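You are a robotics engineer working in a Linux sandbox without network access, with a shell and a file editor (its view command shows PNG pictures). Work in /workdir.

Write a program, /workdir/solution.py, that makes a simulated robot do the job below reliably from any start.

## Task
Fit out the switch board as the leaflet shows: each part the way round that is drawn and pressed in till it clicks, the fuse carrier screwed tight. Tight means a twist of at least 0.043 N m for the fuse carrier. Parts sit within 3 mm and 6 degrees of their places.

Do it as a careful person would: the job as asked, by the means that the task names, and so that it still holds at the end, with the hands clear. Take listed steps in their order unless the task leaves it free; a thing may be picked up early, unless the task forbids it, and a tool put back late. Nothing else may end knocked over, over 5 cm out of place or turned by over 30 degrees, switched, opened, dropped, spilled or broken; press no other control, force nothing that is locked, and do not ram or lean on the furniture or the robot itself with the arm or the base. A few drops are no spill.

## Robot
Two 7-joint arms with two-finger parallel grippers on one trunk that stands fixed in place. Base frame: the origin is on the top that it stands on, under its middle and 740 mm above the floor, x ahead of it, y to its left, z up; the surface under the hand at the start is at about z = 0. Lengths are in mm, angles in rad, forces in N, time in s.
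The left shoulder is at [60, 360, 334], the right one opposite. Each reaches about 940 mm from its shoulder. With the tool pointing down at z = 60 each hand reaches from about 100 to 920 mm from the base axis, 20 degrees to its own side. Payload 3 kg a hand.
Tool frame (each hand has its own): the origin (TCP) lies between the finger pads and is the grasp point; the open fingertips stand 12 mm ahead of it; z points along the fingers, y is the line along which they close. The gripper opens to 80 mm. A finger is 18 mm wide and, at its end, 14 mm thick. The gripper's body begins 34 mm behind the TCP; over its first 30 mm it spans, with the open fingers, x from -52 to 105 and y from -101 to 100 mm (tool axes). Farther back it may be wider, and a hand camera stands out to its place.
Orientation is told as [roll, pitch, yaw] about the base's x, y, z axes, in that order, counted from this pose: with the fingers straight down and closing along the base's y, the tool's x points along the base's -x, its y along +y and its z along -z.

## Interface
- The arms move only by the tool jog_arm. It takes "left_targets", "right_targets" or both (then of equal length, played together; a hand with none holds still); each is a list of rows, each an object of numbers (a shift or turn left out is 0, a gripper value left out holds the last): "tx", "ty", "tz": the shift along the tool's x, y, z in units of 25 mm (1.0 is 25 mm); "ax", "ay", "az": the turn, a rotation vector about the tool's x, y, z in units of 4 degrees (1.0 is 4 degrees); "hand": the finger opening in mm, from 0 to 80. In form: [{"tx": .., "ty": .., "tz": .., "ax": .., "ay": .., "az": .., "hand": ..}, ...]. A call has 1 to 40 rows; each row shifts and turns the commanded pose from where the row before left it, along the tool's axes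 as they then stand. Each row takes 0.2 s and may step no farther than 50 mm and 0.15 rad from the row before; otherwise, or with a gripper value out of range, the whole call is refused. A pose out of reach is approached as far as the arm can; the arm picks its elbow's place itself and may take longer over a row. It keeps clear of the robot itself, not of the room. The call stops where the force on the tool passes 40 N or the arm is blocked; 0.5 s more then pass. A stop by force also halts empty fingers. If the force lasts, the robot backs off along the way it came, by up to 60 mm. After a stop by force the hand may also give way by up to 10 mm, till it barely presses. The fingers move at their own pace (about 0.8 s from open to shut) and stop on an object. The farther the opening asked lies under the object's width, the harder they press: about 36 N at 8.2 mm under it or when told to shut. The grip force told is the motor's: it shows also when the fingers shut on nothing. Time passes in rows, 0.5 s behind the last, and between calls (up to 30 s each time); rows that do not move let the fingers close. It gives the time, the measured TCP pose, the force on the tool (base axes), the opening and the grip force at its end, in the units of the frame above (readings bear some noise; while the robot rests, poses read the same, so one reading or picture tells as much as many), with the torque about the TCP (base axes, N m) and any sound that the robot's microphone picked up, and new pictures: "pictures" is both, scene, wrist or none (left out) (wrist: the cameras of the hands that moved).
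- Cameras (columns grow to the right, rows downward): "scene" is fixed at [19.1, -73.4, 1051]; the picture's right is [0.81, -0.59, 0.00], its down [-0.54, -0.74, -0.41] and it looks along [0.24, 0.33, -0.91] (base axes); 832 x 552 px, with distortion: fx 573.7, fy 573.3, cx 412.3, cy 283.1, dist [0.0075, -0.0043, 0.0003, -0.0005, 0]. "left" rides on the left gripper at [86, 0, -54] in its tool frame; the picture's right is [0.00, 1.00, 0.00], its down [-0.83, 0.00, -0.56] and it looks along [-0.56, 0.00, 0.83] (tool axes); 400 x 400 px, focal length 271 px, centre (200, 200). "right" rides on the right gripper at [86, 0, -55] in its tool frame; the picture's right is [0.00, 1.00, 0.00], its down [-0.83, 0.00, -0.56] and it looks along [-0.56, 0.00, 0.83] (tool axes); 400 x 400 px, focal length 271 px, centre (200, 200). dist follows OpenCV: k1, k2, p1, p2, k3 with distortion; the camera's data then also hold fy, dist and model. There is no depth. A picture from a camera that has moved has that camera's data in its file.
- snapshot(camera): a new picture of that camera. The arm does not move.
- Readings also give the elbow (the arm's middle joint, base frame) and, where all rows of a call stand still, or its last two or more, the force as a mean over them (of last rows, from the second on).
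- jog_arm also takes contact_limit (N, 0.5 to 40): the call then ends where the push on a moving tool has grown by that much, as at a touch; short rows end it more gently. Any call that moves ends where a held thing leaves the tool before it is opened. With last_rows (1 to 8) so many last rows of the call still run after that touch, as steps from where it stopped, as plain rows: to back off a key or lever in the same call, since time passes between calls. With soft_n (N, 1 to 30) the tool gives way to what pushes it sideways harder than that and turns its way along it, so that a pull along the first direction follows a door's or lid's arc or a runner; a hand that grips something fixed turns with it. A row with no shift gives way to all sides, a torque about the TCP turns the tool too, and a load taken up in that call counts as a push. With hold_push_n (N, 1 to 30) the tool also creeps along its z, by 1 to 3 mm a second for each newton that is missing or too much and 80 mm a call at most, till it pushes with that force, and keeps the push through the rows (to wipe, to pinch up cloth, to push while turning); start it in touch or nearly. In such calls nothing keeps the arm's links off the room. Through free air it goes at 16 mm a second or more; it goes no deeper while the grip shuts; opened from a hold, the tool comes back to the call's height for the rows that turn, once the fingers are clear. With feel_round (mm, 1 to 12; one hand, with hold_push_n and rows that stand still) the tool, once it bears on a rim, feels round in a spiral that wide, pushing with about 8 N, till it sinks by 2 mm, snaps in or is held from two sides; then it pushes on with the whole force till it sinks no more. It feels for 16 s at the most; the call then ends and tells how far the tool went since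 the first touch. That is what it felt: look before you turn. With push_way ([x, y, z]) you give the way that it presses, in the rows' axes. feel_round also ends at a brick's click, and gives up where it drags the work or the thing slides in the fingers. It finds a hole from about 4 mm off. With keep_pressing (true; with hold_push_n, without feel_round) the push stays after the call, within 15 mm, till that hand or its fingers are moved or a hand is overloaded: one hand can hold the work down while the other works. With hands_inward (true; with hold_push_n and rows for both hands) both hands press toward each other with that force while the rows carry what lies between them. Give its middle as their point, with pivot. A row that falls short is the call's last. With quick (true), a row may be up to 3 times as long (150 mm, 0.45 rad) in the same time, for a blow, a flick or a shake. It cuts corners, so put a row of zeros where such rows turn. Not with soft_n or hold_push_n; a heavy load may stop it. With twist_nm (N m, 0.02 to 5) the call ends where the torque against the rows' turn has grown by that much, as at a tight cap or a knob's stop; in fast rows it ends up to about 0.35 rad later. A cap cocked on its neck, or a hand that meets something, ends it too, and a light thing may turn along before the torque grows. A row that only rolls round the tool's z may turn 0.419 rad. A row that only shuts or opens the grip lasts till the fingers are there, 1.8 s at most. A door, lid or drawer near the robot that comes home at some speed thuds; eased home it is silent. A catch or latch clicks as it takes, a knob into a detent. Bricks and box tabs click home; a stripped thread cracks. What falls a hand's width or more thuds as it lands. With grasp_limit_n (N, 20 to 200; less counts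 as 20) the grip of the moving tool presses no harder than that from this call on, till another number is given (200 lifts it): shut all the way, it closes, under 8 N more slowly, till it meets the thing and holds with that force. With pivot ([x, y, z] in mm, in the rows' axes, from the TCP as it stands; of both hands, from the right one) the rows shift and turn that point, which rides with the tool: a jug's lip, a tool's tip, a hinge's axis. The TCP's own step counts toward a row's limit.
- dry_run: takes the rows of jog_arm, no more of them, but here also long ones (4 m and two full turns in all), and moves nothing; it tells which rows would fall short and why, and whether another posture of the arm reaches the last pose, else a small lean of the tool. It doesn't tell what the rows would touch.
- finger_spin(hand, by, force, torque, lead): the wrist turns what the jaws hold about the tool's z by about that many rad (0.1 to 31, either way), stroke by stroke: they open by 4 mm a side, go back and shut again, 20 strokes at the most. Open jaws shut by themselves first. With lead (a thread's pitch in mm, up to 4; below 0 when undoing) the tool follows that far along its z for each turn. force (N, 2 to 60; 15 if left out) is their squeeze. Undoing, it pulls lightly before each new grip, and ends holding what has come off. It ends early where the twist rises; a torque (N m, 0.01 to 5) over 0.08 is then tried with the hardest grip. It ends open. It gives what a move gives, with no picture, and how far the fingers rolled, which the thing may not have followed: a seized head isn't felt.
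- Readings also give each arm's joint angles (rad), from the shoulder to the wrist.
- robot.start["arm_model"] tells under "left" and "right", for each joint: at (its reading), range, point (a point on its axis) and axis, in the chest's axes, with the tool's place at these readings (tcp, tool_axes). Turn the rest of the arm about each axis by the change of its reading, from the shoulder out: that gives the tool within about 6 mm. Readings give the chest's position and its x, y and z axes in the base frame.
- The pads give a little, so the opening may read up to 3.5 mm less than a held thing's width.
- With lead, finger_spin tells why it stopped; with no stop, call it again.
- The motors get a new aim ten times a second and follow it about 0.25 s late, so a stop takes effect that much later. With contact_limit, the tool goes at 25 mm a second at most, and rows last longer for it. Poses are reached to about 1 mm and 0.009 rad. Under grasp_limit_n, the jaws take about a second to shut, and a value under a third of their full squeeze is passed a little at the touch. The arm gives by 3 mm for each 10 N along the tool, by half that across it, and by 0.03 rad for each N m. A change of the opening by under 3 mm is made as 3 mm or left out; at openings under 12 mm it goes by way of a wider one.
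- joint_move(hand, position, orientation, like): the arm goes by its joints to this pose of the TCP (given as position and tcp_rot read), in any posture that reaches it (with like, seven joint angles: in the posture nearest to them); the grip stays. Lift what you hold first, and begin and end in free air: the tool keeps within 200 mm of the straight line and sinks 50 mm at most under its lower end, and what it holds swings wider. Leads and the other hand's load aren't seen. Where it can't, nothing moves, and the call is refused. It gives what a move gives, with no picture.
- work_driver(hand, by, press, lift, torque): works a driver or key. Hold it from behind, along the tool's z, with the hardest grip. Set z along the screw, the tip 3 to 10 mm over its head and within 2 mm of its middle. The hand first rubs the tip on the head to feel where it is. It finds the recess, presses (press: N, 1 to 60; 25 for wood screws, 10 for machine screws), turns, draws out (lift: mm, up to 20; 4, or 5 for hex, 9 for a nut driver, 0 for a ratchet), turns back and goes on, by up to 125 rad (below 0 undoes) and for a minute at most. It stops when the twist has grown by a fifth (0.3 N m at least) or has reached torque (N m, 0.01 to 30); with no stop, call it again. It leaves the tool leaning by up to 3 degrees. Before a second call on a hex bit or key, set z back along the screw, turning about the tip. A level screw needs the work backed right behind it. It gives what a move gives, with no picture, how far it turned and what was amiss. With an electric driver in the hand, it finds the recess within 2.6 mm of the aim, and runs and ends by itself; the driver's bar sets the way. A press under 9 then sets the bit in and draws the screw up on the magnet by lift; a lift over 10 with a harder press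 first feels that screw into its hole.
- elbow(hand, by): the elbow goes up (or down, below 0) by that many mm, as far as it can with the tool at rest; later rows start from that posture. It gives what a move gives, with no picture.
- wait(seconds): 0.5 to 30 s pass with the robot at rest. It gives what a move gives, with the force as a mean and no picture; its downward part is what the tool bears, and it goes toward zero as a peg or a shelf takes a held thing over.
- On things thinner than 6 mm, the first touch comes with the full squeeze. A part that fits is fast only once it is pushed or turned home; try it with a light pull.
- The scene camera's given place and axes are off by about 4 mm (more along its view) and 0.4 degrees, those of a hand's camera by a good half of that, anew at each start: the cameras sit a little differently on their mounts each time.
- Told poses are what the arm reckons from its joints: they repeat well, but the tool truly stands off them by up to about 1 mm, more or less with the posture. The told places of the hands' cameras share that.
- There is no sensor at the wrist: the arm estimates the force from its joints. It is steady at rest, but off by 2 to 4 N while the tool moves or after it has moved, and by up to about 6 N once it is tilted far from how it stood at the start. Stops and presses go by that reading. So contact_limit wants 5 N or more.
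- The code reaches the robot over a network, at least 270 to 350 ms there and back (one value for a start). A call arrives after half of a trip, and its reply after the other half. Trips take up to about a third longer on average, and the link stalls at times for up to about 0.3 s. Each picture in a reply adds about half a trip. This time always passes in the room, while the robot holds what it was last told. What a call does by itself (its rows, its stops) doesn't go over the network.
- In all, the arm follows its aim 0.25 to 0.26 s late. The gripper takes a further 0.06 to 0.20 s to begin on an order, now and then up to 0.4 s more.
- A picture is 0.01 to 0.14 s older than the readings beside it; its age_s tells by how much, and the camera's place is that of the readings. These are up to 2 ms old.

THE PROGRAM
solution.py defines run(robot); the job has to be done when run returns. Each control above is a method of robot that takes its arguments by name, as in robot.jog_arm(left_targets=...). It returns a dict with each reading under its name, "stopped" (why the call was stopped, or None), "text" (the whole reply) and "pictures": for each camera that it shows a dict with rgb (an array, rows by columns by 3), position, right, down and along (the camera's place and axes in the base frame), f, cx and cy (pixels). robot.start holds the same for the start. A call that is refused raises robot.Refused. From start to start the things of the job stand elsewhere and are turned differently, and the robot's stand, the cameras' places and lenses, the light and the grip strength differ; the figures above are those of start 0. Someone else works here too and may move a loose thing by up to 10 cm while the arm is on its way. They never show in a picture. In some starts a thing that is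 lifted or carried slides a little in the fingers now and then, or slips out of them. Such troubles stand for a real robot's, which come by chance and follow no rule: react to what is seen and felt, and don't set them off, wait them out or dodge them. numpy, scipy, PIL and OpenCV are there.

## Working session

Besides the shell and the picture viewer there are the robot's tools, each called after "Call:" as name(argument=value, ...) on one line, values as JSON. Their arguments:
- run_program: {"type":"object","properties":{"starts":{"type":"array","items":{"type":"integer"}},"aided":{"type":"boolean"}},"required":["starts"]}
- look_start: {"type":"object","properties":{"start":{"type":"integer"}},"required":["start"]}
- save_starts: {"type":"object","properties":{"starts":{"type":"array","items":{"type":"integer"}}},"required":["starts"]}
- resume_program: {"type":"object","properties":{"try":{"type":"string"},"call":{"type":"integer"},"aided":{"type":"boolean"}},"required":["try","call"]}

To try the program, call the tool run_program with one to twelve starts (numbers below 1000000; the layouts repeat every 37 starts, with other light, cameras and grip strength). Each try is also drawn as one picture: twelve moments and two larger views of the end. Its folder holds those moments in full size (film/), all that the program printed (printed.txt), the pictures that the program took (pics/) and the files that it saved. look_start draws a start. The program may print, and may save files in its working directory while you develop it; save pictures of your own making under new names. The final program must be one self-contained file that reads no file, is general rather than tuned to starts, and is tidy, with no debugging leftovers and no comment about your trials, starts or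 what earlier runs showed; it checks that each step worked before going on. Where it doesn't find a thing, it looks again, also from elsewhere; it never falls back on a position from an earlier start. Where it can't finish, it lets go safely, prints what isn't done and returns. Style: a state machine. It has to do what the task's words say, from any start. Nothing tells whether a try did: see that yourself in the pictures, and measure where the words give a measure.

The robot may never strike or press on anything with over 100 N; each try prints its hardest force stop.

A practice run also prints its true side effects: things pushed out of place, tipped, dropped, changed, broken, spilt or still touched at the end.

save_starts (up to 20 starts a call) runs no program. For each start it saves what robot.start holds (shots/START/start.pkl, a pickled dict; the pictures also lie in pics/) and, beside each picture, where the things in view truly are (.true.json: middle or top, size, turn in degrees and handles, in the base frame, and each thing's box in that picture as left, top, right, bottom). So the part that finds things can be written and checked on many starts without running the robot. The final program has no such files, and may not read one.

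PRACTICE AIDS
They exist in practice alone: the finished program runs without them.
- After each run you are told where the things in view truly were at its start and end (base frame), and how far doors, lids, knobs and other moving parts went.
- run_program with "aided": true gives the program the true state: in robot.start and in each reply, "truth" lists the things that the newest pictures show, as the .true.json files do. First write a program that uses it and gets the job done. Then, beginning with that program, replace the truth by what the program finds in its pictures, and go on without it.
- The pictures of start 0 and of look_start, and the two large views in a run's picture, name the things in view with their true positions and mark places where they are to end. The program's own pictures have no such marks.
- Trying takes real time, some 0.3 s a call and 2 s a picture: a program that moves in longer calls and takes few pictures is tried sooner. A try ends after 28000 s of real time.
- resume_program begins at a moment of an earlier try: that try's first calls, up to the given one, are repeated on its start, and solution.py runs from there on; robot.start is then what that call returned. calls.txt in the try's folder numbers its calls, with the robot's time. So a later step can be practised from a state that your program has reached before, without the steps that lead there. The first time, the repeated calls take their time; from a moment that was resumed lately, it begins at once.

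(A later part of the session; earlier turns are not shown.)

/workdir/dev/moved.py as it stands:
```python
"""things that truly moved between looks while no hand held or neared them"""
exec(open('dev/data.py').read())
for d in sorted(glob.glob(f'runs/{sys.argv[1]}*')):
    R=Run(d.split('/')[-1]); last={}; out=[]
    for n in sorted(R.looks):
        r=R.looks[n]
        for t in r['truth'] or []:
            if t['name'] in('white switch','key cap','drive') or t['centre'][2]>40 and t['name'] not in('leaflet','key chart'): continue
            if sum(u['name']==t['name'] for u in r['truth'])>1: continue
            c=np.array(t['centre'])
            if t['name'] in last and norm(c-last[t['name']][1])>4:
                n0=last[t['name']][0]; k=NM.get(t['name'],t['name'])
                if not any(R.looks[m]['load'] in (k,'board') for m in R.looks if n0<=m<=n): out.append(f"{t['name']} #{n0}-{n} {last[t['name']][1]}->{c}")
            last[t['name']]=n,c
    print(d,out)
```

Call:
run_program(starts=[1,5,2,3], aided=true)

```text
start 1: the program ran to its end; ended at 1104 s after 579 calls; force stops 0; side effects: none; picture: runs/026_start1/film.png
truly, at the start (base frame, mm): wooden back box middle [412.0, 217.0, 25.0], turned -176.0 degrees; grid plate middle [418.0, 426.0, 8.0], turned 10.0 degrees; white switch middle [258.0, 83.0, 11.0], turned -169.0 degrees; white switch middle [302.0, -121.0, 11.0], turned -42.0 degrees; white switch middle [382.0, -99.0, 11.0], turned -52.0 degrees; white switch middle [512.0, -142.0, 11.0], turned -65.0 degrees; fan regulator middle [491.0, 53.0, 22.0], turned -25.0 degrees; socket module middle [339.0, 51.0, 16.0], turned 179.0 degrees; red switch middle [480.0, -49.0, 11.0], turned 13.0 degrees;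 pilot lamp middle [416.0, 34.0, 11.0], turned -29.0 degrees; fuse holder middle [225.0, 164.0, 11.0], turned 148.0 degrees; charging port middle [112.0, 27.0, 11.0], turned 116.0 degrees; fuse carrier middle [219.0, 250.0, 8.0], turned -103.0 degrees; regulator knob middle [236.0, 14.0, 8.0], turned -20.0 degrees; drive middle [382.0, 595.0, 58.0], turned -180.0 degrees; leaflet middle [642.0, 130.0, 133.0], turned -90.0 degrees
truly, at the end (base frame, mm): wooden back box middle [409.0, 217.0, 25.0], turned -176.0 degrees; grid plate middle [409.0, 217.0, 50.0], turned 4.0 degrees; white switch middle [419.0, 254.0, 54.0], turned 4.0 degrees; white switch middle [372.0, 251.0, 55.0], turned 4.0 degrees; white switch middle [348.0, 250.0, 55.0], turned 4.0 degrees; white switch middle [395.0, 253.0, 55.0], turned 4.0 degrees; fan regulator middle [454.0, 257.0, 58.0], turned 4.0 degrees; socket module middle [365.0, 177.0, 52.0], turned 4.0 degrees; red switch middle [400.0, 179.0, 54.0], turned 4.0 degrees; pilot lamp middle [424.0, 181.0, 54.0], turned 4.0 degrees; fuse holder middle [447.0, 182.0, 53.0], turned 4.0 degrees; charging port middle [470.0, 183.0, 53.0], turned 4.0 degrees; fuse carrier middle [447.0, 182.0, 67.0], turned 151.0 degrees; regulator knob middle [454.0, 257.0, 77.0], turned 35.0 degrees; network card middle [328.0, 694.0, 36.0], turned -180.0 degrees; drive middle [382.0, 595.0, 58.0], turned -180.0 degrees
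END #576 1104s fitted 13 cpu 47

start 5: the program ran to its end; ended at 952 s after 489 calls; force stops 0; side effects: sb lamp is still touched; picture: runs/026_start5/film.png
truly, at the start (base frame, mm): wooden back box middle [357.0, 441.0, 25.0], turned -87.0 degrees; grid plate middle [403.0, 686.0, 8.0], turned -72.0 degrees; white switch middle [152.0, 77.0, 11.0], turned 128.0 degrees; white switch middle [458.0, 255.0, 11.0], turned -94.0 degrees; white switch middle [203.0, 209.0, 11.0], turned -50.0 degrees; white switch middle [299.0, 109.0, 11.0], turned -15.0 degrees; fan regulator middle [422.0, 152.0, 22.0], turned 76.0 degrees; socket module middle [571.0, 83.0, 16.0], turned 173.0 degrees; red switch middle [198.0, 297.0, 11.0], turned -93.0 degrees; pilot lamp middle [324.0, 299.0, 11.0], turned -27.0 degrees; fuse holder middle [490.0, 163.0, 11.0], turned -173.0 degrees; charging port middle [206.0, 363.0, 11.0], turned 69.0 degrees; fuse carrier middle [185.0, 584.0, 8.0], turned -34.0 degrees; regulator knob middle [204.0, 463.0, 8.0], turned 143.0 degrees; leaflet middle [638.0, 449.0, 133.0], turned -94.0 degrees; key chart middle [587.0, -210.0, 133.0], turned -90.0 degrees
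truly, at the end (base frame, mm): wooden back box middle [321.0, 297.0, 25.0], turned -85.0 degrees; grid plate middle [321.0, 297.0, 50.0], turned 95.0 degrees; white switch middle [285.0, 282.0, 55.0], turned 95.0 degrees; white switch middle [287.0, 259.0, 54.0], turned 96.0 degrees; white switch middle [283.0, 305.0, 55.0], turned 95.0 degrees; white switch middle [289.0, 235.0, 54.0], turned 95.0 degrees; fan regulator middle [280.0, 340.0, 58.0], turned 95.0 degrees; socket module middle [361.0, 253.0, 52.0], turned 95.0 degrees; red switch middle [359.0, 288.0, 54.0], turned 95.0 degrees; pilot lamp middle [420.0, -8.0, 184.0], turned 91.0 degrees; fuse holder middle [490.0, 163.0, 11.0], turned -173.0 degrees; charging port middle [480.0, 80.0, 11.0], turned 99.0 degrees; fuse carrier middle [185.0, 584.0, 8.0], turned -34.0 degrees; regulator knob middle [204.0, 463.0, 8.0], turned 143.0 degrees; key cap middle [356.0, 5.0, 7.0], turned -113.0 degrees; key cap middle [360.0, -50.0, 7.0], turned 166.0 degrees
Traceback (most recent call last):
  File "solution.py", line 2177, in run
    HOOK(job, R) if HOOK else job.work()
                              ~~~~~~~~^^
  File "solution.py", line 1739, in work
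    state = getattr(self, state.name.lower())()
  File "solution.py", line 2155, in go
    out = fn(self)
  File "solution.py", line 1890, in set_down
    poses, later = self.planner.destinations(thing, self.rest, self.way.spare)
                   ~~~~~~~~~~~~~~~~~~~~~~~~~^^^^^^^^^^^^^^^^^^^^^^^^^^^^^^^^^^
  File "solution.py", line 1622, in destinations
    step = next(step for step in room.steps if step.kind == thing.kind)
StopIteration
END #485 951s fitted 8 cpu 72

start 2: the program ran to its end; ended at 806 s after 443 calls; force stops 0; side effects: sb lamp is still touched; picture: runs/026_start2/film.png
truly, at the start (base frame, mm): wooden back box middle [364.0, 129.0, 25.0], turned -90.0 degrees; grid plate middle [429.0, 339.0, 8.0], turned -98.0 degrees; white switch middle [175.0, 232.0, 11.0], turned 170.0 degrees; white switch middle [103.0, -126.0, 11.0], turned 27.0 degrees; white switch middle [371.0, -167.0, 11.0], turned 59.0 degrees; white switch middle [77.0, 59.0, 11.0], turned -2.0 degrees; fan regulator middle [491.0, 65.0, 22.0], turned 79.0 degrees; socket module middle [421.0, -59.0, 16.0], turned -10.0 degrees; red switch middle [269.0, -15.0, 11.0], turned 164.0 degrees; pilot lamp middle [499.0, -189.0, 11.0], turned -110.0 degrees; fuse holder middle [283.0, -147.0, 11.0], turned 170.0 degrees; charging port middle [209.0, -136.0, 11.0], turned -36.0 degrees; fuse carrier middle [255.0, 285.0, 8.0], turned 5.0 degrees; regulator knob middle [175.0, 107.0, 8.0], turned -74.0 degrees; leaflet middle [642.0, 197.0, 133.0], turned -88.0 degrees; fuse stand middle [263.0, 385.0, 12.0], turned -90.0 degrees
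truly, at the end (base frame, mm): wooden back box middle [363.0, 131.0, 25.0], turned -90.0 degrees; grid plate middle [363.0, 131.0, 50.0], turned -90.0 degrees; white switch middle [400.0, 142.0, 55.0], turned -90.0 degrees; white switch middle [400.0, 166.0, 55.0], turned -90.0 degrees; white switch middle [400.0, 189.0, 55.0], turned -90.0 degrees; white switch middle [400.0, 119.0, 55.0], turned -90.0 degrees; fan regulator middle [400.0, 84.0, 58.0], turned -90.0 degrees; socket module middle [326.0, 178.0, 52.0], turned -90.0 degrees; red switch middle [326.0, 142.0, 55.0], turned -90.0 degrees; pilot lamp middle [420.0, -77.0, 183.0], turned 90.0 degrees; fuse holder middle [283.0, -147.0, 11.0], turned 170.0 degrees; charging port middle [209.0, -136.0, 11.0], turned -36.0 degrees; fuse carrier middle [255.0, 285.0, 8.0], turned 5.0 degrees; regulator knob middle [175.0, 107.0, 8.0], turned -74.0 degrees; key cap middle [356.0, -295.0, 7.0], turned -113.0 degrees; key cap middle [303.0, -294.0, 7.0], turned 158.0 degrees
Traceback (most recent call last):
  File "solution.py", line 2177, in run
    HOOK(job, R) if HOOK else job.work()
                              ~~~~~~~~^^
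  File "solution.py", line 1739, in work
    state = getattr(self, state.name.lower())()
  File "solution.py", line 2155, in go
    out = fn(self)
  File "solution.py", line 1890, in set_down
    poses, later = self.planner.destinations(thing, self.rest, self.way.spare)
                   ~~~~~~~~~~~~~~~~~~~~~~~~~^^^^^^^^^^^^^^^^^^^^^^^^^^^^^^^^^^
  File "solution.py", line 1622, in destinations
    step = next(step for step in room.steps if step.kind == thing.kind)
StopIteration
END #441 806s fitted 8 cpu 42

start 3: the program ran to its end; ended at 1166 s after 615 calls; force stops 1, the hardest at 40 N; side effects: none; picture: runs/026_start3/film.png
truly, at the start (base frame, mm): wooden back box middle [365.0, 120.0, 25.0], turned 93.0 degrees; grid plate middle [388.0, 391.0, 8.0], turned -87.0 degrees; white switch middle [157.0, -120.0, 11.0], turned 40.0 degrees; white switch middle [209.0, 83.0, 11.0], turned -93.0 degrees; white switch middle [268.0, -106.0, 11.0], turned 107.0 degrees; white switch middle [413.0, -242.0, 11.0], turned 95.0 degrees; fan regulator middle [411.0, -42.0, 22.0], turned 1.0 degrees; socket module middle [492.0, -25.0, 16.0], turned -102.0 degrees; red switch middle [307.0, -36.0, 11.0], turned 165.0 degrees; pilot lamp middle [206.0, -231.0, 11.0], turned 12.0 degrees; fuse holder middle [336.0, -168.0, 11.0], turned 81.0 degrees; charging port middle [501.0, 215.0, 11.0], turned 16.0 degrees; fuse carrier middle [280.0, 253.0, 8.0], turned -117.0 degrees; regulator knob middle [192.0, 341.0, 8.0], turned 40.0 degrees; leaflet middle [649.0, 134.0, 133.0], turned -91.0 degrees; fuse stand middle [263.0, 385.0, 12.0], turned -90.0 degrees
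truly, at the end (base frame, mm): wooden back box middle [363.0, 118.0, 25.0], turned 93.0 degrees; grid plate middle [363.0, 118.0, 50.0], turned 93.0 degrees; white switch middle [327.0, 104.0, 55.0], turned 94.0 degrees; white switch middle [325.0, 127.0, 54.0], turned 94.0 degrees; white switch middle [330.0, 57.0, 55.0], turned 94.0 degrees; white switch middle [329.0, 80.0, 54.0], turned 94.0 degrees; fan regulator middle [323.0, 162.0, 58.0], turned 93.0 degrees; socket module middle [403.0, 73.0, 52.0], turned 94.0 degrees; red switch middle [401.0, 108.0, 55.0], turned 94.0 degrees; pilot lamp middle [400.0, 132.0, 53.0], turned 93.0 degrees; fuse holder middle [398.0, 155.0, 53.0], turned 93.0 degrees; charging port middle [397.0, 178.0, 53.0], turned 93.0 degrees; fuse carrier middle [398.0, 155.0, 67.0], turned -165.0 degrees; regulator knob middle [323.0, 162.0, 77.0], turned 80.0 degrees; network card middle [329.0, 694.0, 36.0], turned 180.0 degrees; drive middle [382.0, 595.0, 58.0], turned -180.0 degrees
END #612 1165s fitted 13 cpu 48
```

```bash
cd /workdir; python3 dev/show.py 026; python3 dev/moved.py 026
```

```text
== 026_start1
  Ri Su Fe In Ve:plat Fe Ha In Ve:swit Fe Ha In Ve:swit Fe Ha In Ve:swit Fe Ha In Ve:swit Fe In Ve:regu Fe Se Fe In
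#279  pressed [-0.03 0.49 -0.41 -0. -0. -0. ]
  Ve:sock Fe Ha In
#324  pressed [-0.68 -0.35 1.05 -0. 0. 0. ]
  Ve:swit Pr Ve:swit Fe Ha In Ve:lamp Fe Ha In
#416  #416 POSTURE [ 0.34 0.01 0.09 2.65 -0. 0.48 0.5 ] [0.812, 0.012, -0.384, 2.642, 0.012, 0.487, 0.489]
  Ve:hold Fe Se Fe Ha In Ve:port Fe Se Fe Ha In Sc Ve:carr Fe Fe In Ve:knob Fi
#574 END #576 1104s fitted 13 cpu 47
== 026_start2
  Ri Su Fe In Ve:plat Fe Ha In Ve:swit Fe Se Fe Ha In
#138  pressed [-0.05 -0.36 1.09 -0. -0. -0. ]
  Ve:swit Pr Ve:swit Fe Se Fe Ha In Ve:swit Fe Se Fe Ha In Ve:swit Fe Fe Se Fe In Ve:regu Fe Se Fe In Ve:sock Fe Se Fe Ha In Ve:swit Fe Ha Se
#441 Traceback (most recent call last):
#441 StopIteration
#441 
#441 END #441 806s fitted 8 cpu 42
== 026_start3
  Ri Su Fe In
#40  #40 POSTURE [ 0.98 -0.02 -0.3 2.74 -0. 0.42 -0.84] [0.703, -0.023, -0.014, 2.744, 0.009, 0.421, -0.843]
#51  #51 jog_arm stopped in row 1 (left hand): the force on the tool passed its limit at 40 N (the readings {'heard': 'snap'} F [2.2, -0.5, -1.4] w 33.1
  Ve:plat Fe Ha In Ve:swit Fe Ha In Ve:swit Fe Ha In Ve:swit Fe Se Fe Ha In Ve:swit Fe Se Fe In Ve:regu Fe In
#287  pressed [ 0.34 0.29 0.62 0.01 -0. -0. ]
  Ve:sock Fe Se Fe Ha In Ve:swit Fe Ha In Ve:lamp Fe Ha In Ve:hold Fe Se Fe Ha In Ve:port Fe Se Fe Ha In Sc Ve:carr Fe Se Fe In
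#600  felt [ 1.72 -0.07 -1.78 -0. -0. 0.01]
  Ve:knob Fi
#610 END #612 1165s fitted 13 cpu 48
== 026_start5
  Ri Su Fe Se Fe Se Fe Se Fe
#79  #79 follow charging port False [ 1. -0.11] [0. 0. 0.] 0.0 
  Se Fe In Ve:plat Fe Ha In Ve:swit Fe Se Fe Ha In Ve:swit Fe Se Fe Ha In Ve:swit Fe Se Fe Ha In Ve:swit Fe In Ve:regu Fe Se Fe In
#383  felt [-1.83 -8.72 1.25 -0.01 0. 0.03]
#383  pressed [-2.02 -8.64 0.28 -0.01 0.01 0.04]
  Ve:sock
#394  #394 follow board False [0.36] [0. 0. 0.] 0.0 
#394 VERIFY: the board is not where it was
  Re Lo Ve:sock Fe Ha In
#435  pressed [-0.09 0. 0.8 -0. 0.01 0. ]
  Ve:swit Pr Ve:swit Fe Ha Se
#485 Traceback (most recent call last):
#485 StopIteration
#485 
#485 END #485 951s fitted 8 cpu 72
runs/026_start1 []
runs/026_start2 []
runs/026_start3 []
runs/026_start5 ['wooden back box #49-61 [357. 441.  25.]->[330. 301.  25.]', 'wooden back box #377-394 [330. 301.  25.]->[321. 297.  25.]']
```

```bash
cd /workdir && wc -l src/*.py && ls runs | tail -20
```

```text
    75 src/00_head.py
   167 src/10_parts.py
   227 src/20_vision.py
   388 src/25_room.py
   145 src/30_arm.py
   375 src/35_motion.py
   325 src/40_plan.py
   378 src/50_job.py
  2080 total
012_start0
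013_start0
014_start0
015_start0
016_start15
017_start21
017_start8
018_start21
019_start21
020_start21
021_start8
022_start8
023_start8
024_start8
025_start1
025_start5
026_start1
026_start2
026_start3
026_start5
```

```bash
cd /workdir && cat src/00_head.py src/10_parts.py
```

```text
"""Fits out the modular switch board with two arms, as its leaflet shows.

Lengths are in mm, angles in rad, poses are 4 x 4 matrices in the base frame.
"""
import collections
import copy
import enum
import itertools

import cv2
import numpy as np
from scipy.optimize import linear_sum_assignment
from scipy.spatial import ConvexHull
from scipy.spatial.transform import Rotation

# ----------------------------------------------------------------------------
# Geometry
# ----------------------------------------------------------------------------

X, Y, Z = np.eye(3)
DEG = np.pi / 180


def shift(x=0.0, y=0.0, z=0.0):
    pose = np.eye(4)
    pose[:3, 3] = x, y, z
    return pose


def turn(axis, angle=1.0):
    pose = np.eye(4)
    pose[:3, :3] = Rotation.from_rotvec(np.multiply(axis, angle)).as_matrix()
    return pose


def frame(x, y, z, origin=(0, 0, 0)):
    pose = np.eye(4)
    pose[:3] = np.column_stack([x, y, z, origin])
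    pose[:3, :3] = Rotation.from_matrix(pose[:3, :3]).as_matrix()
    return pose


inv = np.linalg.inv


def apply(pose, points):
    return np.asarray(points, float) @ pose[:3, :3].T + pose[:3, 3]


def norm(vectors):
    return np.linalg.norm(vectors, axis=-1)


def unit(vectors):
    return vectors / np.maximum(norm(vectors), 1e-9)[..., None]


def twist(start, end):
    """Shift and rotation vector from one pose to another, in the first one's axes."""
    step = inv(start) @ end
    return np.r_[step[:3, 3], Rotation.from_matrix(step[:3, :3]).as_rotvec()]


def moved(pose, step):
    return pose @ shift(*step[:3]) @ turn(step[3:])


def raised(pose, height):
    return shift(z=height) @ pose


def gap(a, b):
    return norm(a[:3, 3] - b[:3, 3])


# ----------------------------------------------------------------------------
# Shapes of the parts. A part's z points out of the board, its y the way of the
# plate's arrow. The origin lies in the face on which the part comes to rest.
# ----------------------------------------------------------------------------

def prism(outline, z0, z1):
    return np.array([(x, y, z) for z in (z0, z1) for x, y in outline], float)


def block(width, length, z0, z1, x=0.0, y=0.0):
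    corners = itertools.product((x - width / 2, x + width / 2), (y - length / 2, y + length / 2))
    return prism(list(corners), z0, z1)


def disc(diameter, z0, z1, x=0.0, y=0.0, sides=16):
    angles = np.arange(sides) * 2 * np.pi / sides
    return prism(np.c_[x + diameter / 2 * np.cos(angles), y + diameter / 2 * np.sin(angles)], z0, z1)


class Shape:
    """A union of coloured convex solids, with points sampled along its edges."""

    def __init__(self, solids, spacing=2.0):
        self.solids = solids
        self.colours = np.array([colour for _, colour in solids] + ["table"])
        self.corners = np.vstack([points for points, _ in solids])
        self.low, self.high = self.corners.min(0), self.corners.max(0)
        self.middle = (self.low + self.high) / 2
        hulls = [ConvexHull(points) for points, _ in solids]
        large = [(solid, hull.volume) for solid, hull in zip(solids, hulls) if hull.volume > 2500]
        self.bulk = np.array([point for (points, _), _ in large for point in points])
        self.telltales = {paint: 0.12 * volume ** (2 / 3) for (_, paint), volume in large}
        planes = [np.unique(hull.equations.round(5) + 0.0, axis=0) for hull in hulls]
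        self.first = np.cumsum([0] + [len(p) for p in planes[:-1]])
        self.planes = np.vstack(planes)
        self.owner = np.repeat(np.arange(len(solids)), [len(p) for p in planes])
        self.edges = self.sample_edges(hulls, spacing)

    def sample_edges(self, hulls, spacing):
        """Rows of point, tangent and the two faces' normals; seams are left out."""
        rows = []
        for hull in hulls:
            for i, j in np.ndindex(hull.neighbors.shape):
                n1, n2 = hull.equations[[i, hull.neighbors[i, j]], :3]
                a, b = hull.points[np.delete(hull.simplices[i], j)]
                if i < hull.neighbors[i, j] and n1 @ n2 < 0.9999 and norm(b - a) > 0.3:
                    count = max(1, int(norm(b - a) / spacing))
                    rows += [np.r_[a + (b - a) * (k + 0.5) / count, unit(b - a), n1, n2] for k in range(count)]
        rows = np.array(rows).reshape(-1, 4, 3)
        point, _, n1, n2 = rows.transpose(1, 0, 2)
        own = self.colour_at(point - 0.02 * (n1 + n2))
        beside = [self.colour_at(point + 0.02 * way) for way in (n1 - n2, n2 - n1)]
        return rows[(beside[0] != own) & (beside[1] != own)]

    def colour_at(self, points):
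        depth = np.maximum.reduceat(points @ self.planes[:, :3].T + self.planes[:, 3], self.first, axis=1)
        return self.colours[np.where(depth.min(1) < 0, depth.argmin(1), -1)]

    def cast(self, eye, rays):
        """How many ray lengths from the eye each ray meets the shape, and the colour and normal there."""
        rate = rays @ self.planes[:, :3].T
        rate[abs(rate) < 1e-9] = 1e-9
        reach = -(self.planes[:, :3] @ eye + self.planes[:, 3]) / rate
        entries = np.where(rate < 0, reach, 0)
        enter = np.maximum.reduceat(entries, self.first, axis=1)
        leave = np.minimum.reduceat(np.where(rate > 0, reach, np.inf), self.first, axis=1)
        enter[enter >= leave] = np.inf
        nearest, solid = enter.min(1), enter.argmin(1)
        face = np.where(self.owner == solid[:, None], entries, -1).argmax(1)
        return nearest, self.colours[np.where(np.isfinite(nearest), solid, -1)], self.planes[face, :3]


PITCH, ROW, SLOT = 23.4, 37.0, 40.4
FLANGE, FLANGE_LENGTH = 10.0, 46.0
BODY, BODY_LENGTH = 22.0, 40.0
PLATE_SIZE, PLATE_THICK, RIM = (184.0, 160.0), 8.0, 8.0
BOX_HEIGHT, WALL = 50.0, 12.0
DECK = BOX_HEIGHT + PLATE_THICK
PRINT = 0.1


def module(units, colour, *details):
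    width = units * PITCH - 3.4
    body = np.vstack([block(width, BODY_LENGTH, 3 - BODY, 0.4), block(width - 4, BODY_LENGTH - 4, -BODY, 3 - BODY)])
    return Shape([(body, "dark"), (block(units * PITCH - 0.9, FLANGE_LENGTH - 0.6, 0.4, FLANGE), colour), *details])


def switch(colour, mark):
    wedge = np.vstack([block(18, 20, FLANGE, FLANGE + 1, y=10), [(-9, 20, FLANGE + 4), (9, 20, FLANGE + 4)]])
    return module(1, colour, (wedge, colour), (block(18, 20, FLANGE, FLANGE + 1, y=-10), colour),
                  (block(13, 7, FLANGE + 1, FLANGE + 1 + PRINT, y=-13), mark))


def dot(diameter, x, y):
    return disc(diameter, FLANGE, FLANGE + PRINT, x, y, sides=12), "dark"


def label(width, length, y, colour):
    return block(width, length, FLANGE, FLANGE + PRINT, y=y), colour


def walls(width, length, thick, z0, z1):
    return ([block(width, thick, z0, z1, y=s * (length - thick) / 2) for s in (-1, 1)]
            + [block(thick, length - 2 * thick, z0, z1, x=s * (width - thick) / 2) for s in (-1, 1)])


def back_box():
    lower, upper = walls(*PLATE_SIZE, WALL, 6, BOX_HEIGHT - 3), walls(*PLATE_SIZE, WALL - 2, 6, BOX_HEIGHT)
    solids = [block(*PLATE_SIZE, 0, 6)] + [np.vstack(pair) for pair in zip(lower, upper)]
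    return Shape([(solid, "wood") for solid in solids], spacing=5.0)


def grid_plate():
    width, length = PLATE_SIZE
    slot, rib, z0 = SLOT, 3.0, -PLATE_THICK
    side = width / 2 - 3 * PITCH + rib / 2
    border = length / 2 - ROW - slot / 2
    bars = [block(width, 2 * ROW - slot, z0, 0)]
    for s in (-1, 1):
        bars.append(block(width, border, z0, 0, y=s * (length - border) / 2))
        bars += [block(side, slot, z0, 0, x=e * (width - side) / 2, y=s * ROW) for e in (-1, 1)]
        bars += [block(rib, slot, z0, 0, x=s * k * PITCH, y=s * ROW) for k in (-2, -1, 0, 1)]
    arrow = [prism([(-9, -2), (9, -2), (0, 7)], 0, PRINT), block(6.4, 5, 0, PRINT, y=-4.5)]
    rim = walls(width - 2 * WALL - 1, length - 2 * WALL - 1, 4, z0 - RIM, z0)
    return Shape([(bar, "grey") for bar in rim + bars] + [(part, "red") for part in arrow], spacing=4.0)


SHAPES = {
    "back box": back_box(),
    "grid plate": grid_plate(),
    "white switch": switch("white", "red"),
    "red switch": switch("red", "white"),
    "pilot lamp": module(1, "white", (block(13, 28, FLANGE, FLANGE + 2), "green")),
    "fuse holder": module(1, "dark", dot(6, 0, 0), label(14, 5, -17, "yellow")),
    "charging port": module(1, "blue", label(13, 4, 8, "dark"), label(13, 4, -8, "dark")),
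    "socket": module(2, "white", dot(7.5, 0, 11), dot(5.5, -9.5, -11), dot(5.5, 9.5, -11)),
    "fan regulator": module(2, "white", (np.vstack([disc(6, FLANGE, FLANGE + 8), [(0, 0, FLANGE + 11)]]), "steel"),
                            *[dot(1.6 + 0.66 * k, 18 * np.cos((215 - 50 * k) * DEG), 18 * np.sin((215 - 50 * k) * DEG))
                              for k in range(6)]),
    "fuse carrier": Shape([(disc(5, -20, -15), "steel"), (disc(5, -5, 0), "steel"), (disc(15.8, 0, 15), "orange")]),
    "knob": Shape([(disc(27.6, 0, 16), "dark")]),
    "fuse stand": Shape([(block(40, 40, 0, 24), "tan"), (disc(6, 24, 24 + PRINT), "dark")]),
}


OPEN, FINGERTIP = 80.0, 12.0


def finger_solids(opening):
    """The pads, tips and flaring shanks of both fingers, in the tool frame."""
    tip = block(19, 15, -11, FINGERTIP, y=opening / 2 + 7)
    shank = np.vstack([block(19, 6, -11, -10, y=opening / 2 + 12), block(23, 26, -34, -25, y=opening / 2 + 14)])
    return [points * (1, side, 1) for points in (tip, shank) for side in (-1, 1)]


def finger_pads():
    """The dark pads of the open fingers, without the edges of their grooved faces."""
    pads = Shape([(block(17.4, 9.5, -5.3, 9.7, y=side * (OPEN + 9.5) / 2), "dark") for side in (-1, 1)]
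                 + [(block(17, 1, -6, -5.3, y=side * (OPEN / 2 + 8.6)), "white") for side in (-1, 1)], spacing=0.7)
    _, y, z = pads.edges[:, 0].T
    pads.edges = pads.edges[(abs(y) > OPEN / 2 + 3) & (z > -5.4) & ((z > -5.2) | (abs(y) < OPEN / 2 + 8.3))]
    return pads


PADS = finger_pads()
```

```bash
cd /workdir && sed -n 1,420p src/50_job.py
```

```text
# ----------------------------------------------------------------------------
# The job
# ----------------------------------------------------------------------------

State = enum.Enum("State", "RISE SURVEY CHOOSE FETCH HAND_OVER SET_DOWN INSERT PRESS SCREW VERIFY "
                           "RECOVER LOOK_AROUND FINISH END")

TOURS = {"right": [(360, -230, 0), (360, 0, 0), (240, -10, 180), (330, -200, 180)],
         "left": [(360, 210, 0), (360, 440, 0), (360, 670, 0), (330, 700, 180), (370, 480, 180), (350, 240, 180),
                  (240, 130, 180)]}
PUSH = 29.0
IN_SEAT = (1, 1, 2, 0.01, 0.01, 0.01)
PATIENCE, CHORES = 14, 14


class Job:
    """The state machine. Each state is a method that gives the next state."""

    def __init__(self, robot):
        readings = dict(robot.start)
        chest = frame(*readings["chest axes"], readings["chest position"])
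        arms = {name: Kinematics(readings["arm_model"][name], chest) for name in TOURS}
        self.room = Room([arm.shoulder for arm in arms.values()], readings["pictures"]["scene"]["position"])
        self.hands = [Hand(name, arm, robot, readings, self.room) for name, arm in arms.items()]
        for hand, partner in zip(self.hands, self.hands[::-1]):
            hand.partner = partner
        self.planner = Planner(self.room, self.hands)
        self.way = self.seat = self.purpose = self.worker = self.setback = self.rest = None
        self.setbacks = self.chores = self.surveys = 0
        self.put_in = self.caught = False
        self.pushes, self.turned = 0, 0.0

    def work(self):
        state = State.RISE
        while state is not State.END:
            try:
                state = getattr(self, state.name.lower())()
            except Setback as setback:
                print(f"{state.name}: {setback}")
                self.setbacks += 1
                self.setback = setback
                state = State.END if state is State.FINISH else State.RECOVER

    @property
    def step(self):
        return self.room.steps[0]

    @property
    def holder(self):
        return next((hand for hand in self.hands if hand.load is not None), None)

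    @property
    def held(self):
        return [hand.load for hand in self.hands if hand.load is not None]

    def go(self, hand, posture, pose):
        """Takes a hand to a pose, with the other arm out of its way."""
        self.worker = hand
        hand.partner.park()
        hand.travel(posture, pose)

    # Finding things

    def rise(self):
        for hand in self.hands:
            hand.slide(raised(hand.pose, 100), 40)
        return State.SURVEY

    def survey(self):
        views = []
        for hand in self.hands:
            own = []
            for x, y, heading in TOURS[hand.name]:
                poses = np.array([shift(x + dx, y, 245 + dz) @ turn(Z, (heading + 50 * self.surveys + yaw) * DEG) @ DOWN
                                  for dx, dz in ((0, 0), (-40, 0), (40, 0), (0, 50)) for yaw in (0, -25, 25)])
                costs, postures = hand.reach(poses[:, None], hand.balls(), wanted=20)
                best = (costs + np.arange(len(poses)) / 4).argmin()
                own += self.look_from(costs[best], hand, postures[best], poses[best])
            if hand.bench is None:
                calibrate(hand, own)
            views += own
        self.surveys += 1
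        self.room.find_big_parts(views, self.held)
        if self.room.edge is None:
            self.room.chart_furniture(views)
        self.room.clutter = self.room.find_small_parts(views, self.held)
        return State.CHOOSE

    def look_around(self):
        views, hands = [], [self.holder] if self.holder else self.hands
        for yaw in (0, 120, 240):
            side = turn(Z, (yaw + 50 * self.setbacks) * DEG)[:3, 0]
            views += self.look_from(*self.planner.viewpoint(hands, self.setback.place * (1, 1, 0), (190, 240), side))
        if views:
            self.room.find_big_parts(views, self.held)
            self.room.find_small_parts(views, self.held)
        return State.CHOOSE

    def look_from(self, cost, hand, posture, pose):
        """The picture from a pose, in a list that is empty if there is no way there."""
        try:
            if np.isfinite(cost):
                self.go(hand, posture, pose)
                return [hand.behind_load(hand.look())]
        except Setback as setback:
            if setback.place is not None:
                raise
        return []

    # Deciding

    def choose(self):
        room = self.room
        if not room.steps:
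            return State.FINISH
        if room.base is None:
            raise Missing("the back box is not in sight")
        if self.holder:
            return self.purpose
        if self.put_in:
            return State.VERIFY
        parts = [thing for thing in room.things if thing.kind == self.step.kind]
        if not parts:
            raise Missing(f"no {self.step.kind} is in sight")
        self.way = room.done < 2 and self.chores < CHORES - 5 and self.planner.preparation() or self.planner.next_way(parts)
        if not self.way or self.chores > CHORES:
            raise Setback(f"neither hand can bring the {self.step.kind} to its seat", parts[0].middle)
        return State.FETCH

    # Handling

    def fetch(self):
        _, thing, hand, grip, width, posture, purpose, _, _ = self.way
        kind, planned = thing.kind, thing.pose @ inv(grip)
        self.go(hand, posture, approach(planned)[0])
        hand.set_fingers(min(width + SPARE, OPEN))
        hand.snags.append(posture)
        for distance in (HOVER / 3, 0.0):
            view = self.room.past_screens(hand.look(), thing)
            if not thing.follow([view], 0.42) and distance:
                raise Setback(f"the {kind} is not where it was", thing.middle)
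            if thing.pose[2, 2] > 0.9 and thing.pose[:3, 2] @ unit(view.eye - thing.middle) > 0.6:
                self.room.read_face(thing, view)
            goal = thing.pose @ inv(grip)
            if thing.kind != kind or gap(goal, planned) > 6 or norm(twist(goal, planned)[3:]) > 0.15:
                hand.snags.pop()
                hand.slide(approach(planned)[0])
                return State.CHOOSE
            hand.ease(goal @ shift(z=-distance), f"the {kind}")
        hand.close_on(thing, width, width / 2 if purpose is State.SET_DOWN else 4.0)
        hand.snags.pop()
        self.room.things.remove(thing)
        self.rest, self.purpose = thing.pose, purpose
        hand.slide(approach(goal)[0])
        hand.check_load()
        return State.CHOOSE

    def hand_over(self):
        giver, taker, thing = self.holder, self.holder.partner, self.holder.load
        taking, width = taking_grip(thing.kind, giver.grip)
        cost, giving, posture, pose = self.planner.meeting(giver, thing.kind, giver.grip, taking)
        if not np.isfinite(cost):
            self.purpose = State.SET_DOWN
            raise Setback("the hands have no room to meet")
        self.go(giver, giving, pose @ inv(giver.grip))
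        giver.measure_grip(giver.look())
        thing.pose = giver.pose @ giver.grip
        self.worker = taker
        taker.set_fingers(min(width + 18, OPEN))
        taker.travel(posture, approach(thing.pose @ inv(taking))[0])
        for distance in (HOVER / 3, 0.0):
            giver.check_load()
            thing.pose, _ = fit(thing.shape, thing.pose, [taker.look()], (2, 1, 2, 0.01, 0.06, 0.01), giver.pose,
                                backdrop=None)
            taker.ease(thing.pose @ inv(taking) @ shift(z=-distance), f"the {thing.kind}")
        taker.close_on(thing, width)
        giver.let_go(22)
        giver.withdraw(HOVER)
        taker.check_load()
        taker.measure_grip(taker.look())
        self.rest = np.eye(4)
        fits = abs(taker.grip[1, 1]) > 0.9 or thing.kind == "fuse carrier"
        self.purpose = State.INSERT if fits and thing.kind == self.step.kind else State.SET_DOWN
        return State.CHOOSE

    def set_down(self):
        hand, thing = self.holder, self.holder.load
        poses, later = self.planner.destinations(thing, self.rest, self.way.spare)
        costs, postures = self.planner.grasp_costs(hand, thing, poses, [hand.grip] * len(poses), hand.opening)
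        if not np.isfinite(costs + later).any():
            self.way = self.way._replace(spare=())
            raise Setback(f"there is no room to set the {thing.kind} down")
        best = (costs + later).argmin()
        self.go(hand, postures[best], approach(poses[best] @ inv(hand.grip))[0])
        goal = poses[best] @ inv(hand.grip)
        if thing.kind in SMALL_PARTS and hand.measure_grip(hand.look()):
            goal = raised(goal, -apply(goal @ hand.grip, thing.shape.corners)[:, 2].min())
        hand.feel_to(goal @ shift(z=-3), 4.0)
        hand.check_load()
        hand.lower(6)
        self.room.things.append(hand.let_go())
        thing.pose = rested(thing.shape, poses[best], thing.middle)
        hand.withdraw(HOVER)
        self.chores += 1
        return State.CHOOSE

    # Fitting

    def aim(self, height):
        """The tool's pose that holds the part this high over its seat."""
        return self.room.base.pose @ self.seat @ shift(z=height) @ inv(self.worker.grip)

    def height(self):
        return twist(self.aim(0) @ self.worker.grip, self.worker.pose @ self.worker.grip)[2]

    def insert(self):
        hand, step, base = self.holder, self.step, self.room.base
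        cost, posture, self.seat = self.planner.seating(hand, step, hand.grip)
        if not np.isfinite(cost):
            return State.SET_DOWN
        self.worker = hand
        planned = self.aim(HOVER)
        self.go(hand, posture, planned)
        hand.snags.append(posture)
        for height in (step.depth + 15, step.depth + 2):
            view = hand.look()
            if not hand.measure_grip(view):
                self.purpose = State.SET_DOWN
                raise Setback(f"the {step.kind} sits badly in the fingers")
            hidden = step.kind == "grid plate" and gap(view.tool, planned) > 20
            if not hidden and not base.follow([hand.behind_load(view)], 0.5):
                raise Setback("the board is not where it was", base.middle)
            if hand.load.kind != step.kind or norm(twist(self.aim(HOVER), planned)[3:]) > 0.5:
                self.purpose = State.INSERT if hand.load.kind == step.kind else State.SET_DOWN
                hand.snags.pop()
                hand.slide(planned)
                return State.CHOOSE
            hand.ease(self.aim(height), "the seat")
        hand.snags.pop()
        hand.settle(self.aim(height))
        hand.sounds = ""
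        self.enter(hand, step)
        if step.kind != "fuse carrier":
            hand.press(PUSH)
            print("   pressed", twist(hand.pose, self.aim(0)), hand.sounds)
        part = hand.let_go(8)
        self.put_in, self.pushes, self.turned = True, 0, 0.0
        if step.kind == "fuse carrier":
            return State.SCREW
        if step.kind == "grid plate":
            base.kind, base.shape, self.seat = "board", board([step]), step.seats[0]
            base.pose = rested(base.shape, turn(Z, np.arctan2(part.pose[1, 0], part.pose[0, 0])), part.middle)
        hand.withdraw(HOVER)
        self.caught = hand.snapped
        return State.VERIFY

    def enter(self, hand, step):
        """Lowers the part into its seat, feeling round for the opening if it stands on the rim."""
        entered = 5.0 if step.kind == "fuse carrier" else step.depth - 4.5
        hand.slide(self.aim(0), 3.0, contact_limit=TOUCH + 1)
        print("   entered", twist(hand.pose, self.aim(0)))
        if self.height() > entered:
            hand.press(10, steps=int((self.height() - entered) / 3) + 3)
            print("   nudged", twist(hand.pose, self.aim(0)))
        if self.height() > entered:
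            hand.jog([{}] * 3, hold_push_n=10.0, feel_round=3.5)
            print("   felt", twist(hand.pose, self.aim(0)))
        hand.check_load()
        if self.height() > entered:
            hand.withdraw(HOVER - self.height())
            raise Setback(f"the {step.kind} did not enter its seat")

    def press(self):
        """Pushes a part home with the fingertips."""
        hand, kind = self.worker, self.step.kind
        top = SHAPES[kind].bulk[:, 2].max() if kind in SMALL_PARTS else 0.0
        aside = -12.0 if "switch" in kind else 0.0
        goal = hand.upright(apply(self.room.base.pose @ self.seat, (0, aside, top + FINGERTIP)))
        hand.set_fingers(14 if kind == "fan regulator" else 0)
        hand.ease(raised(goal, self.step.depth + 4), f"the {kind}")
        hand.sounds = ""
        hand.slide(raised(goal, -3), 3.0, contact_limit=TOUCH)
        hand.press(PUSH + 3)
        print("   pressed again", hand.pose[2, 3] - goal[2, 3], hand.sounds)
        self.pushes, flush = self.pushes + 1, hand.pose[2, 3] < goal[2, 3] + 1
        hand.withdraw(HOVER)
        self.caught = hand.snapped or flush and self.pushes > 2
        return State.VERIFY

    def screw(self):
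        """Turns the carrier down its thread till it meets the twist twice running."""
        hand = self.worker
        hand.set_fingers(CAP + 9)
        hand.ease(hand.upright(apply(self.room.base.pose @ self.seat, (0, 0, 18))), "the fuse carrier")
        rises = 0
        for _ in range(5):
            angle, risen = hand.spin(7.0)
            print("   spun", angle, risen, hand.pose[2, 3])
            self.turned, rises = self.turned + angle, rises + 1 if risen else 0
            if rises == 2 or not angle + risen:
                break
        self.caught = rises == 2 and self.turned > np.pi
        if rises and not self.caught:
            hand.spin(-self.turned - 1)
            self.turned = 0.0
        hand.set_fingers(CAP + 12)
        hand.withdraw(HOVER)
        return State.VERIFY

    def hover(self):
        """Brings an empty hand over the seat, unless one is there."""
        above = raised(self.room.base.pose @ self.seat, HOVER)
        if gap(self.worker.pose @ shift(z=FINGERTIP), above) > 30:
            options = [(hand, grip, *self.planner.seating(hand, self.step, grip))
                       for hand in self.hands for grip in front_grips(self.step.kind)[0]]
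            hand, grip, cost, posture, seat = min(options, key=lambda option: option[2])
            if not np.isfinite(cost):
                raise Setback(f"neither hand reaches the {self.step.kind} in its seat")
            self.go(hand, posture, raised(self.room.base.pose @ seat, HOVER) @ inv(grip))
        return self.worker

    def verify(self):
        """A part is fitted once it has clicked or is tight, and a picture shows it in its seat."""
        room, kind, hand = self.room, self.step.kind, self.hover()
        view = hand.look()
        if not room.base.follow([view], 0.45):
            raise Setback("the board is not where it was", room.base.middle)
        seat = room.base.pose @ self.seat
        pose, support = max((fit(SHAPES[kind], raised(seat, height), [view], IN_SEAT, seat, backdrop=None)
                             for height in (0, 4, 8)), key=lambda result: result[1])
        print("   seen", support, twist(seat, pose), self.caught)
        if support < (0.2 if self.caught else 0.4):
            self.put_in = False
            raise Setback(f"the {kind} is not in its seat", seat[:3, 3])
        if not self.caught:
            self.setbacks += 1
            return State.FINISH if self.setbacks > PATIENCE else State.SCREW if kind == "fuse carrier" else State.PRESS
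        if kind == "grid plate":
            room.base.pose = arrow_way(seat, [view]) @ shift(z=-DECK)
        room.done += 1
        room.base.shape = board(STEPS[:room.done])
        self.put_in = self.caught = False
        self.setbacks = self.chores = 0
        return State.CHOOSE

    # Trouble

    def recover(self):
        if self.setbacks > PATIENCE:
            return State.FINISH
        hand = self.worker
        if hand is not None:
            _, free, lowest = hand.headroom(hand.joints[None])
            if free[0] < 10 or lowest[0] < 45:
                hand.withdraw(50)
        if isinstance(self.setback, Missing) or self.setbacks % 5 == 0 and not self.holder:
            return State.SURVEY
        return State.CHOOSE if self.setback.place is None else State.LOOK_AROUND

    def finish(self):
        for step in self.room.steps:
            print(f"Not done: the {step.kind} is not fitted.")
        if self.holder:
            hand = self.holder
            try:
                self.set_down()
            except Setback:
                hand.lower(hand.pose[2, 3])
                hand.set_fingers(min(hand.opening + 10, OPEN))
                hand.load = None
                hand.withdraw(HOVER)
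        for hand in self.hands:
            hand.park()
        return State.END


def run(robot):
    Job(robot).work()
```

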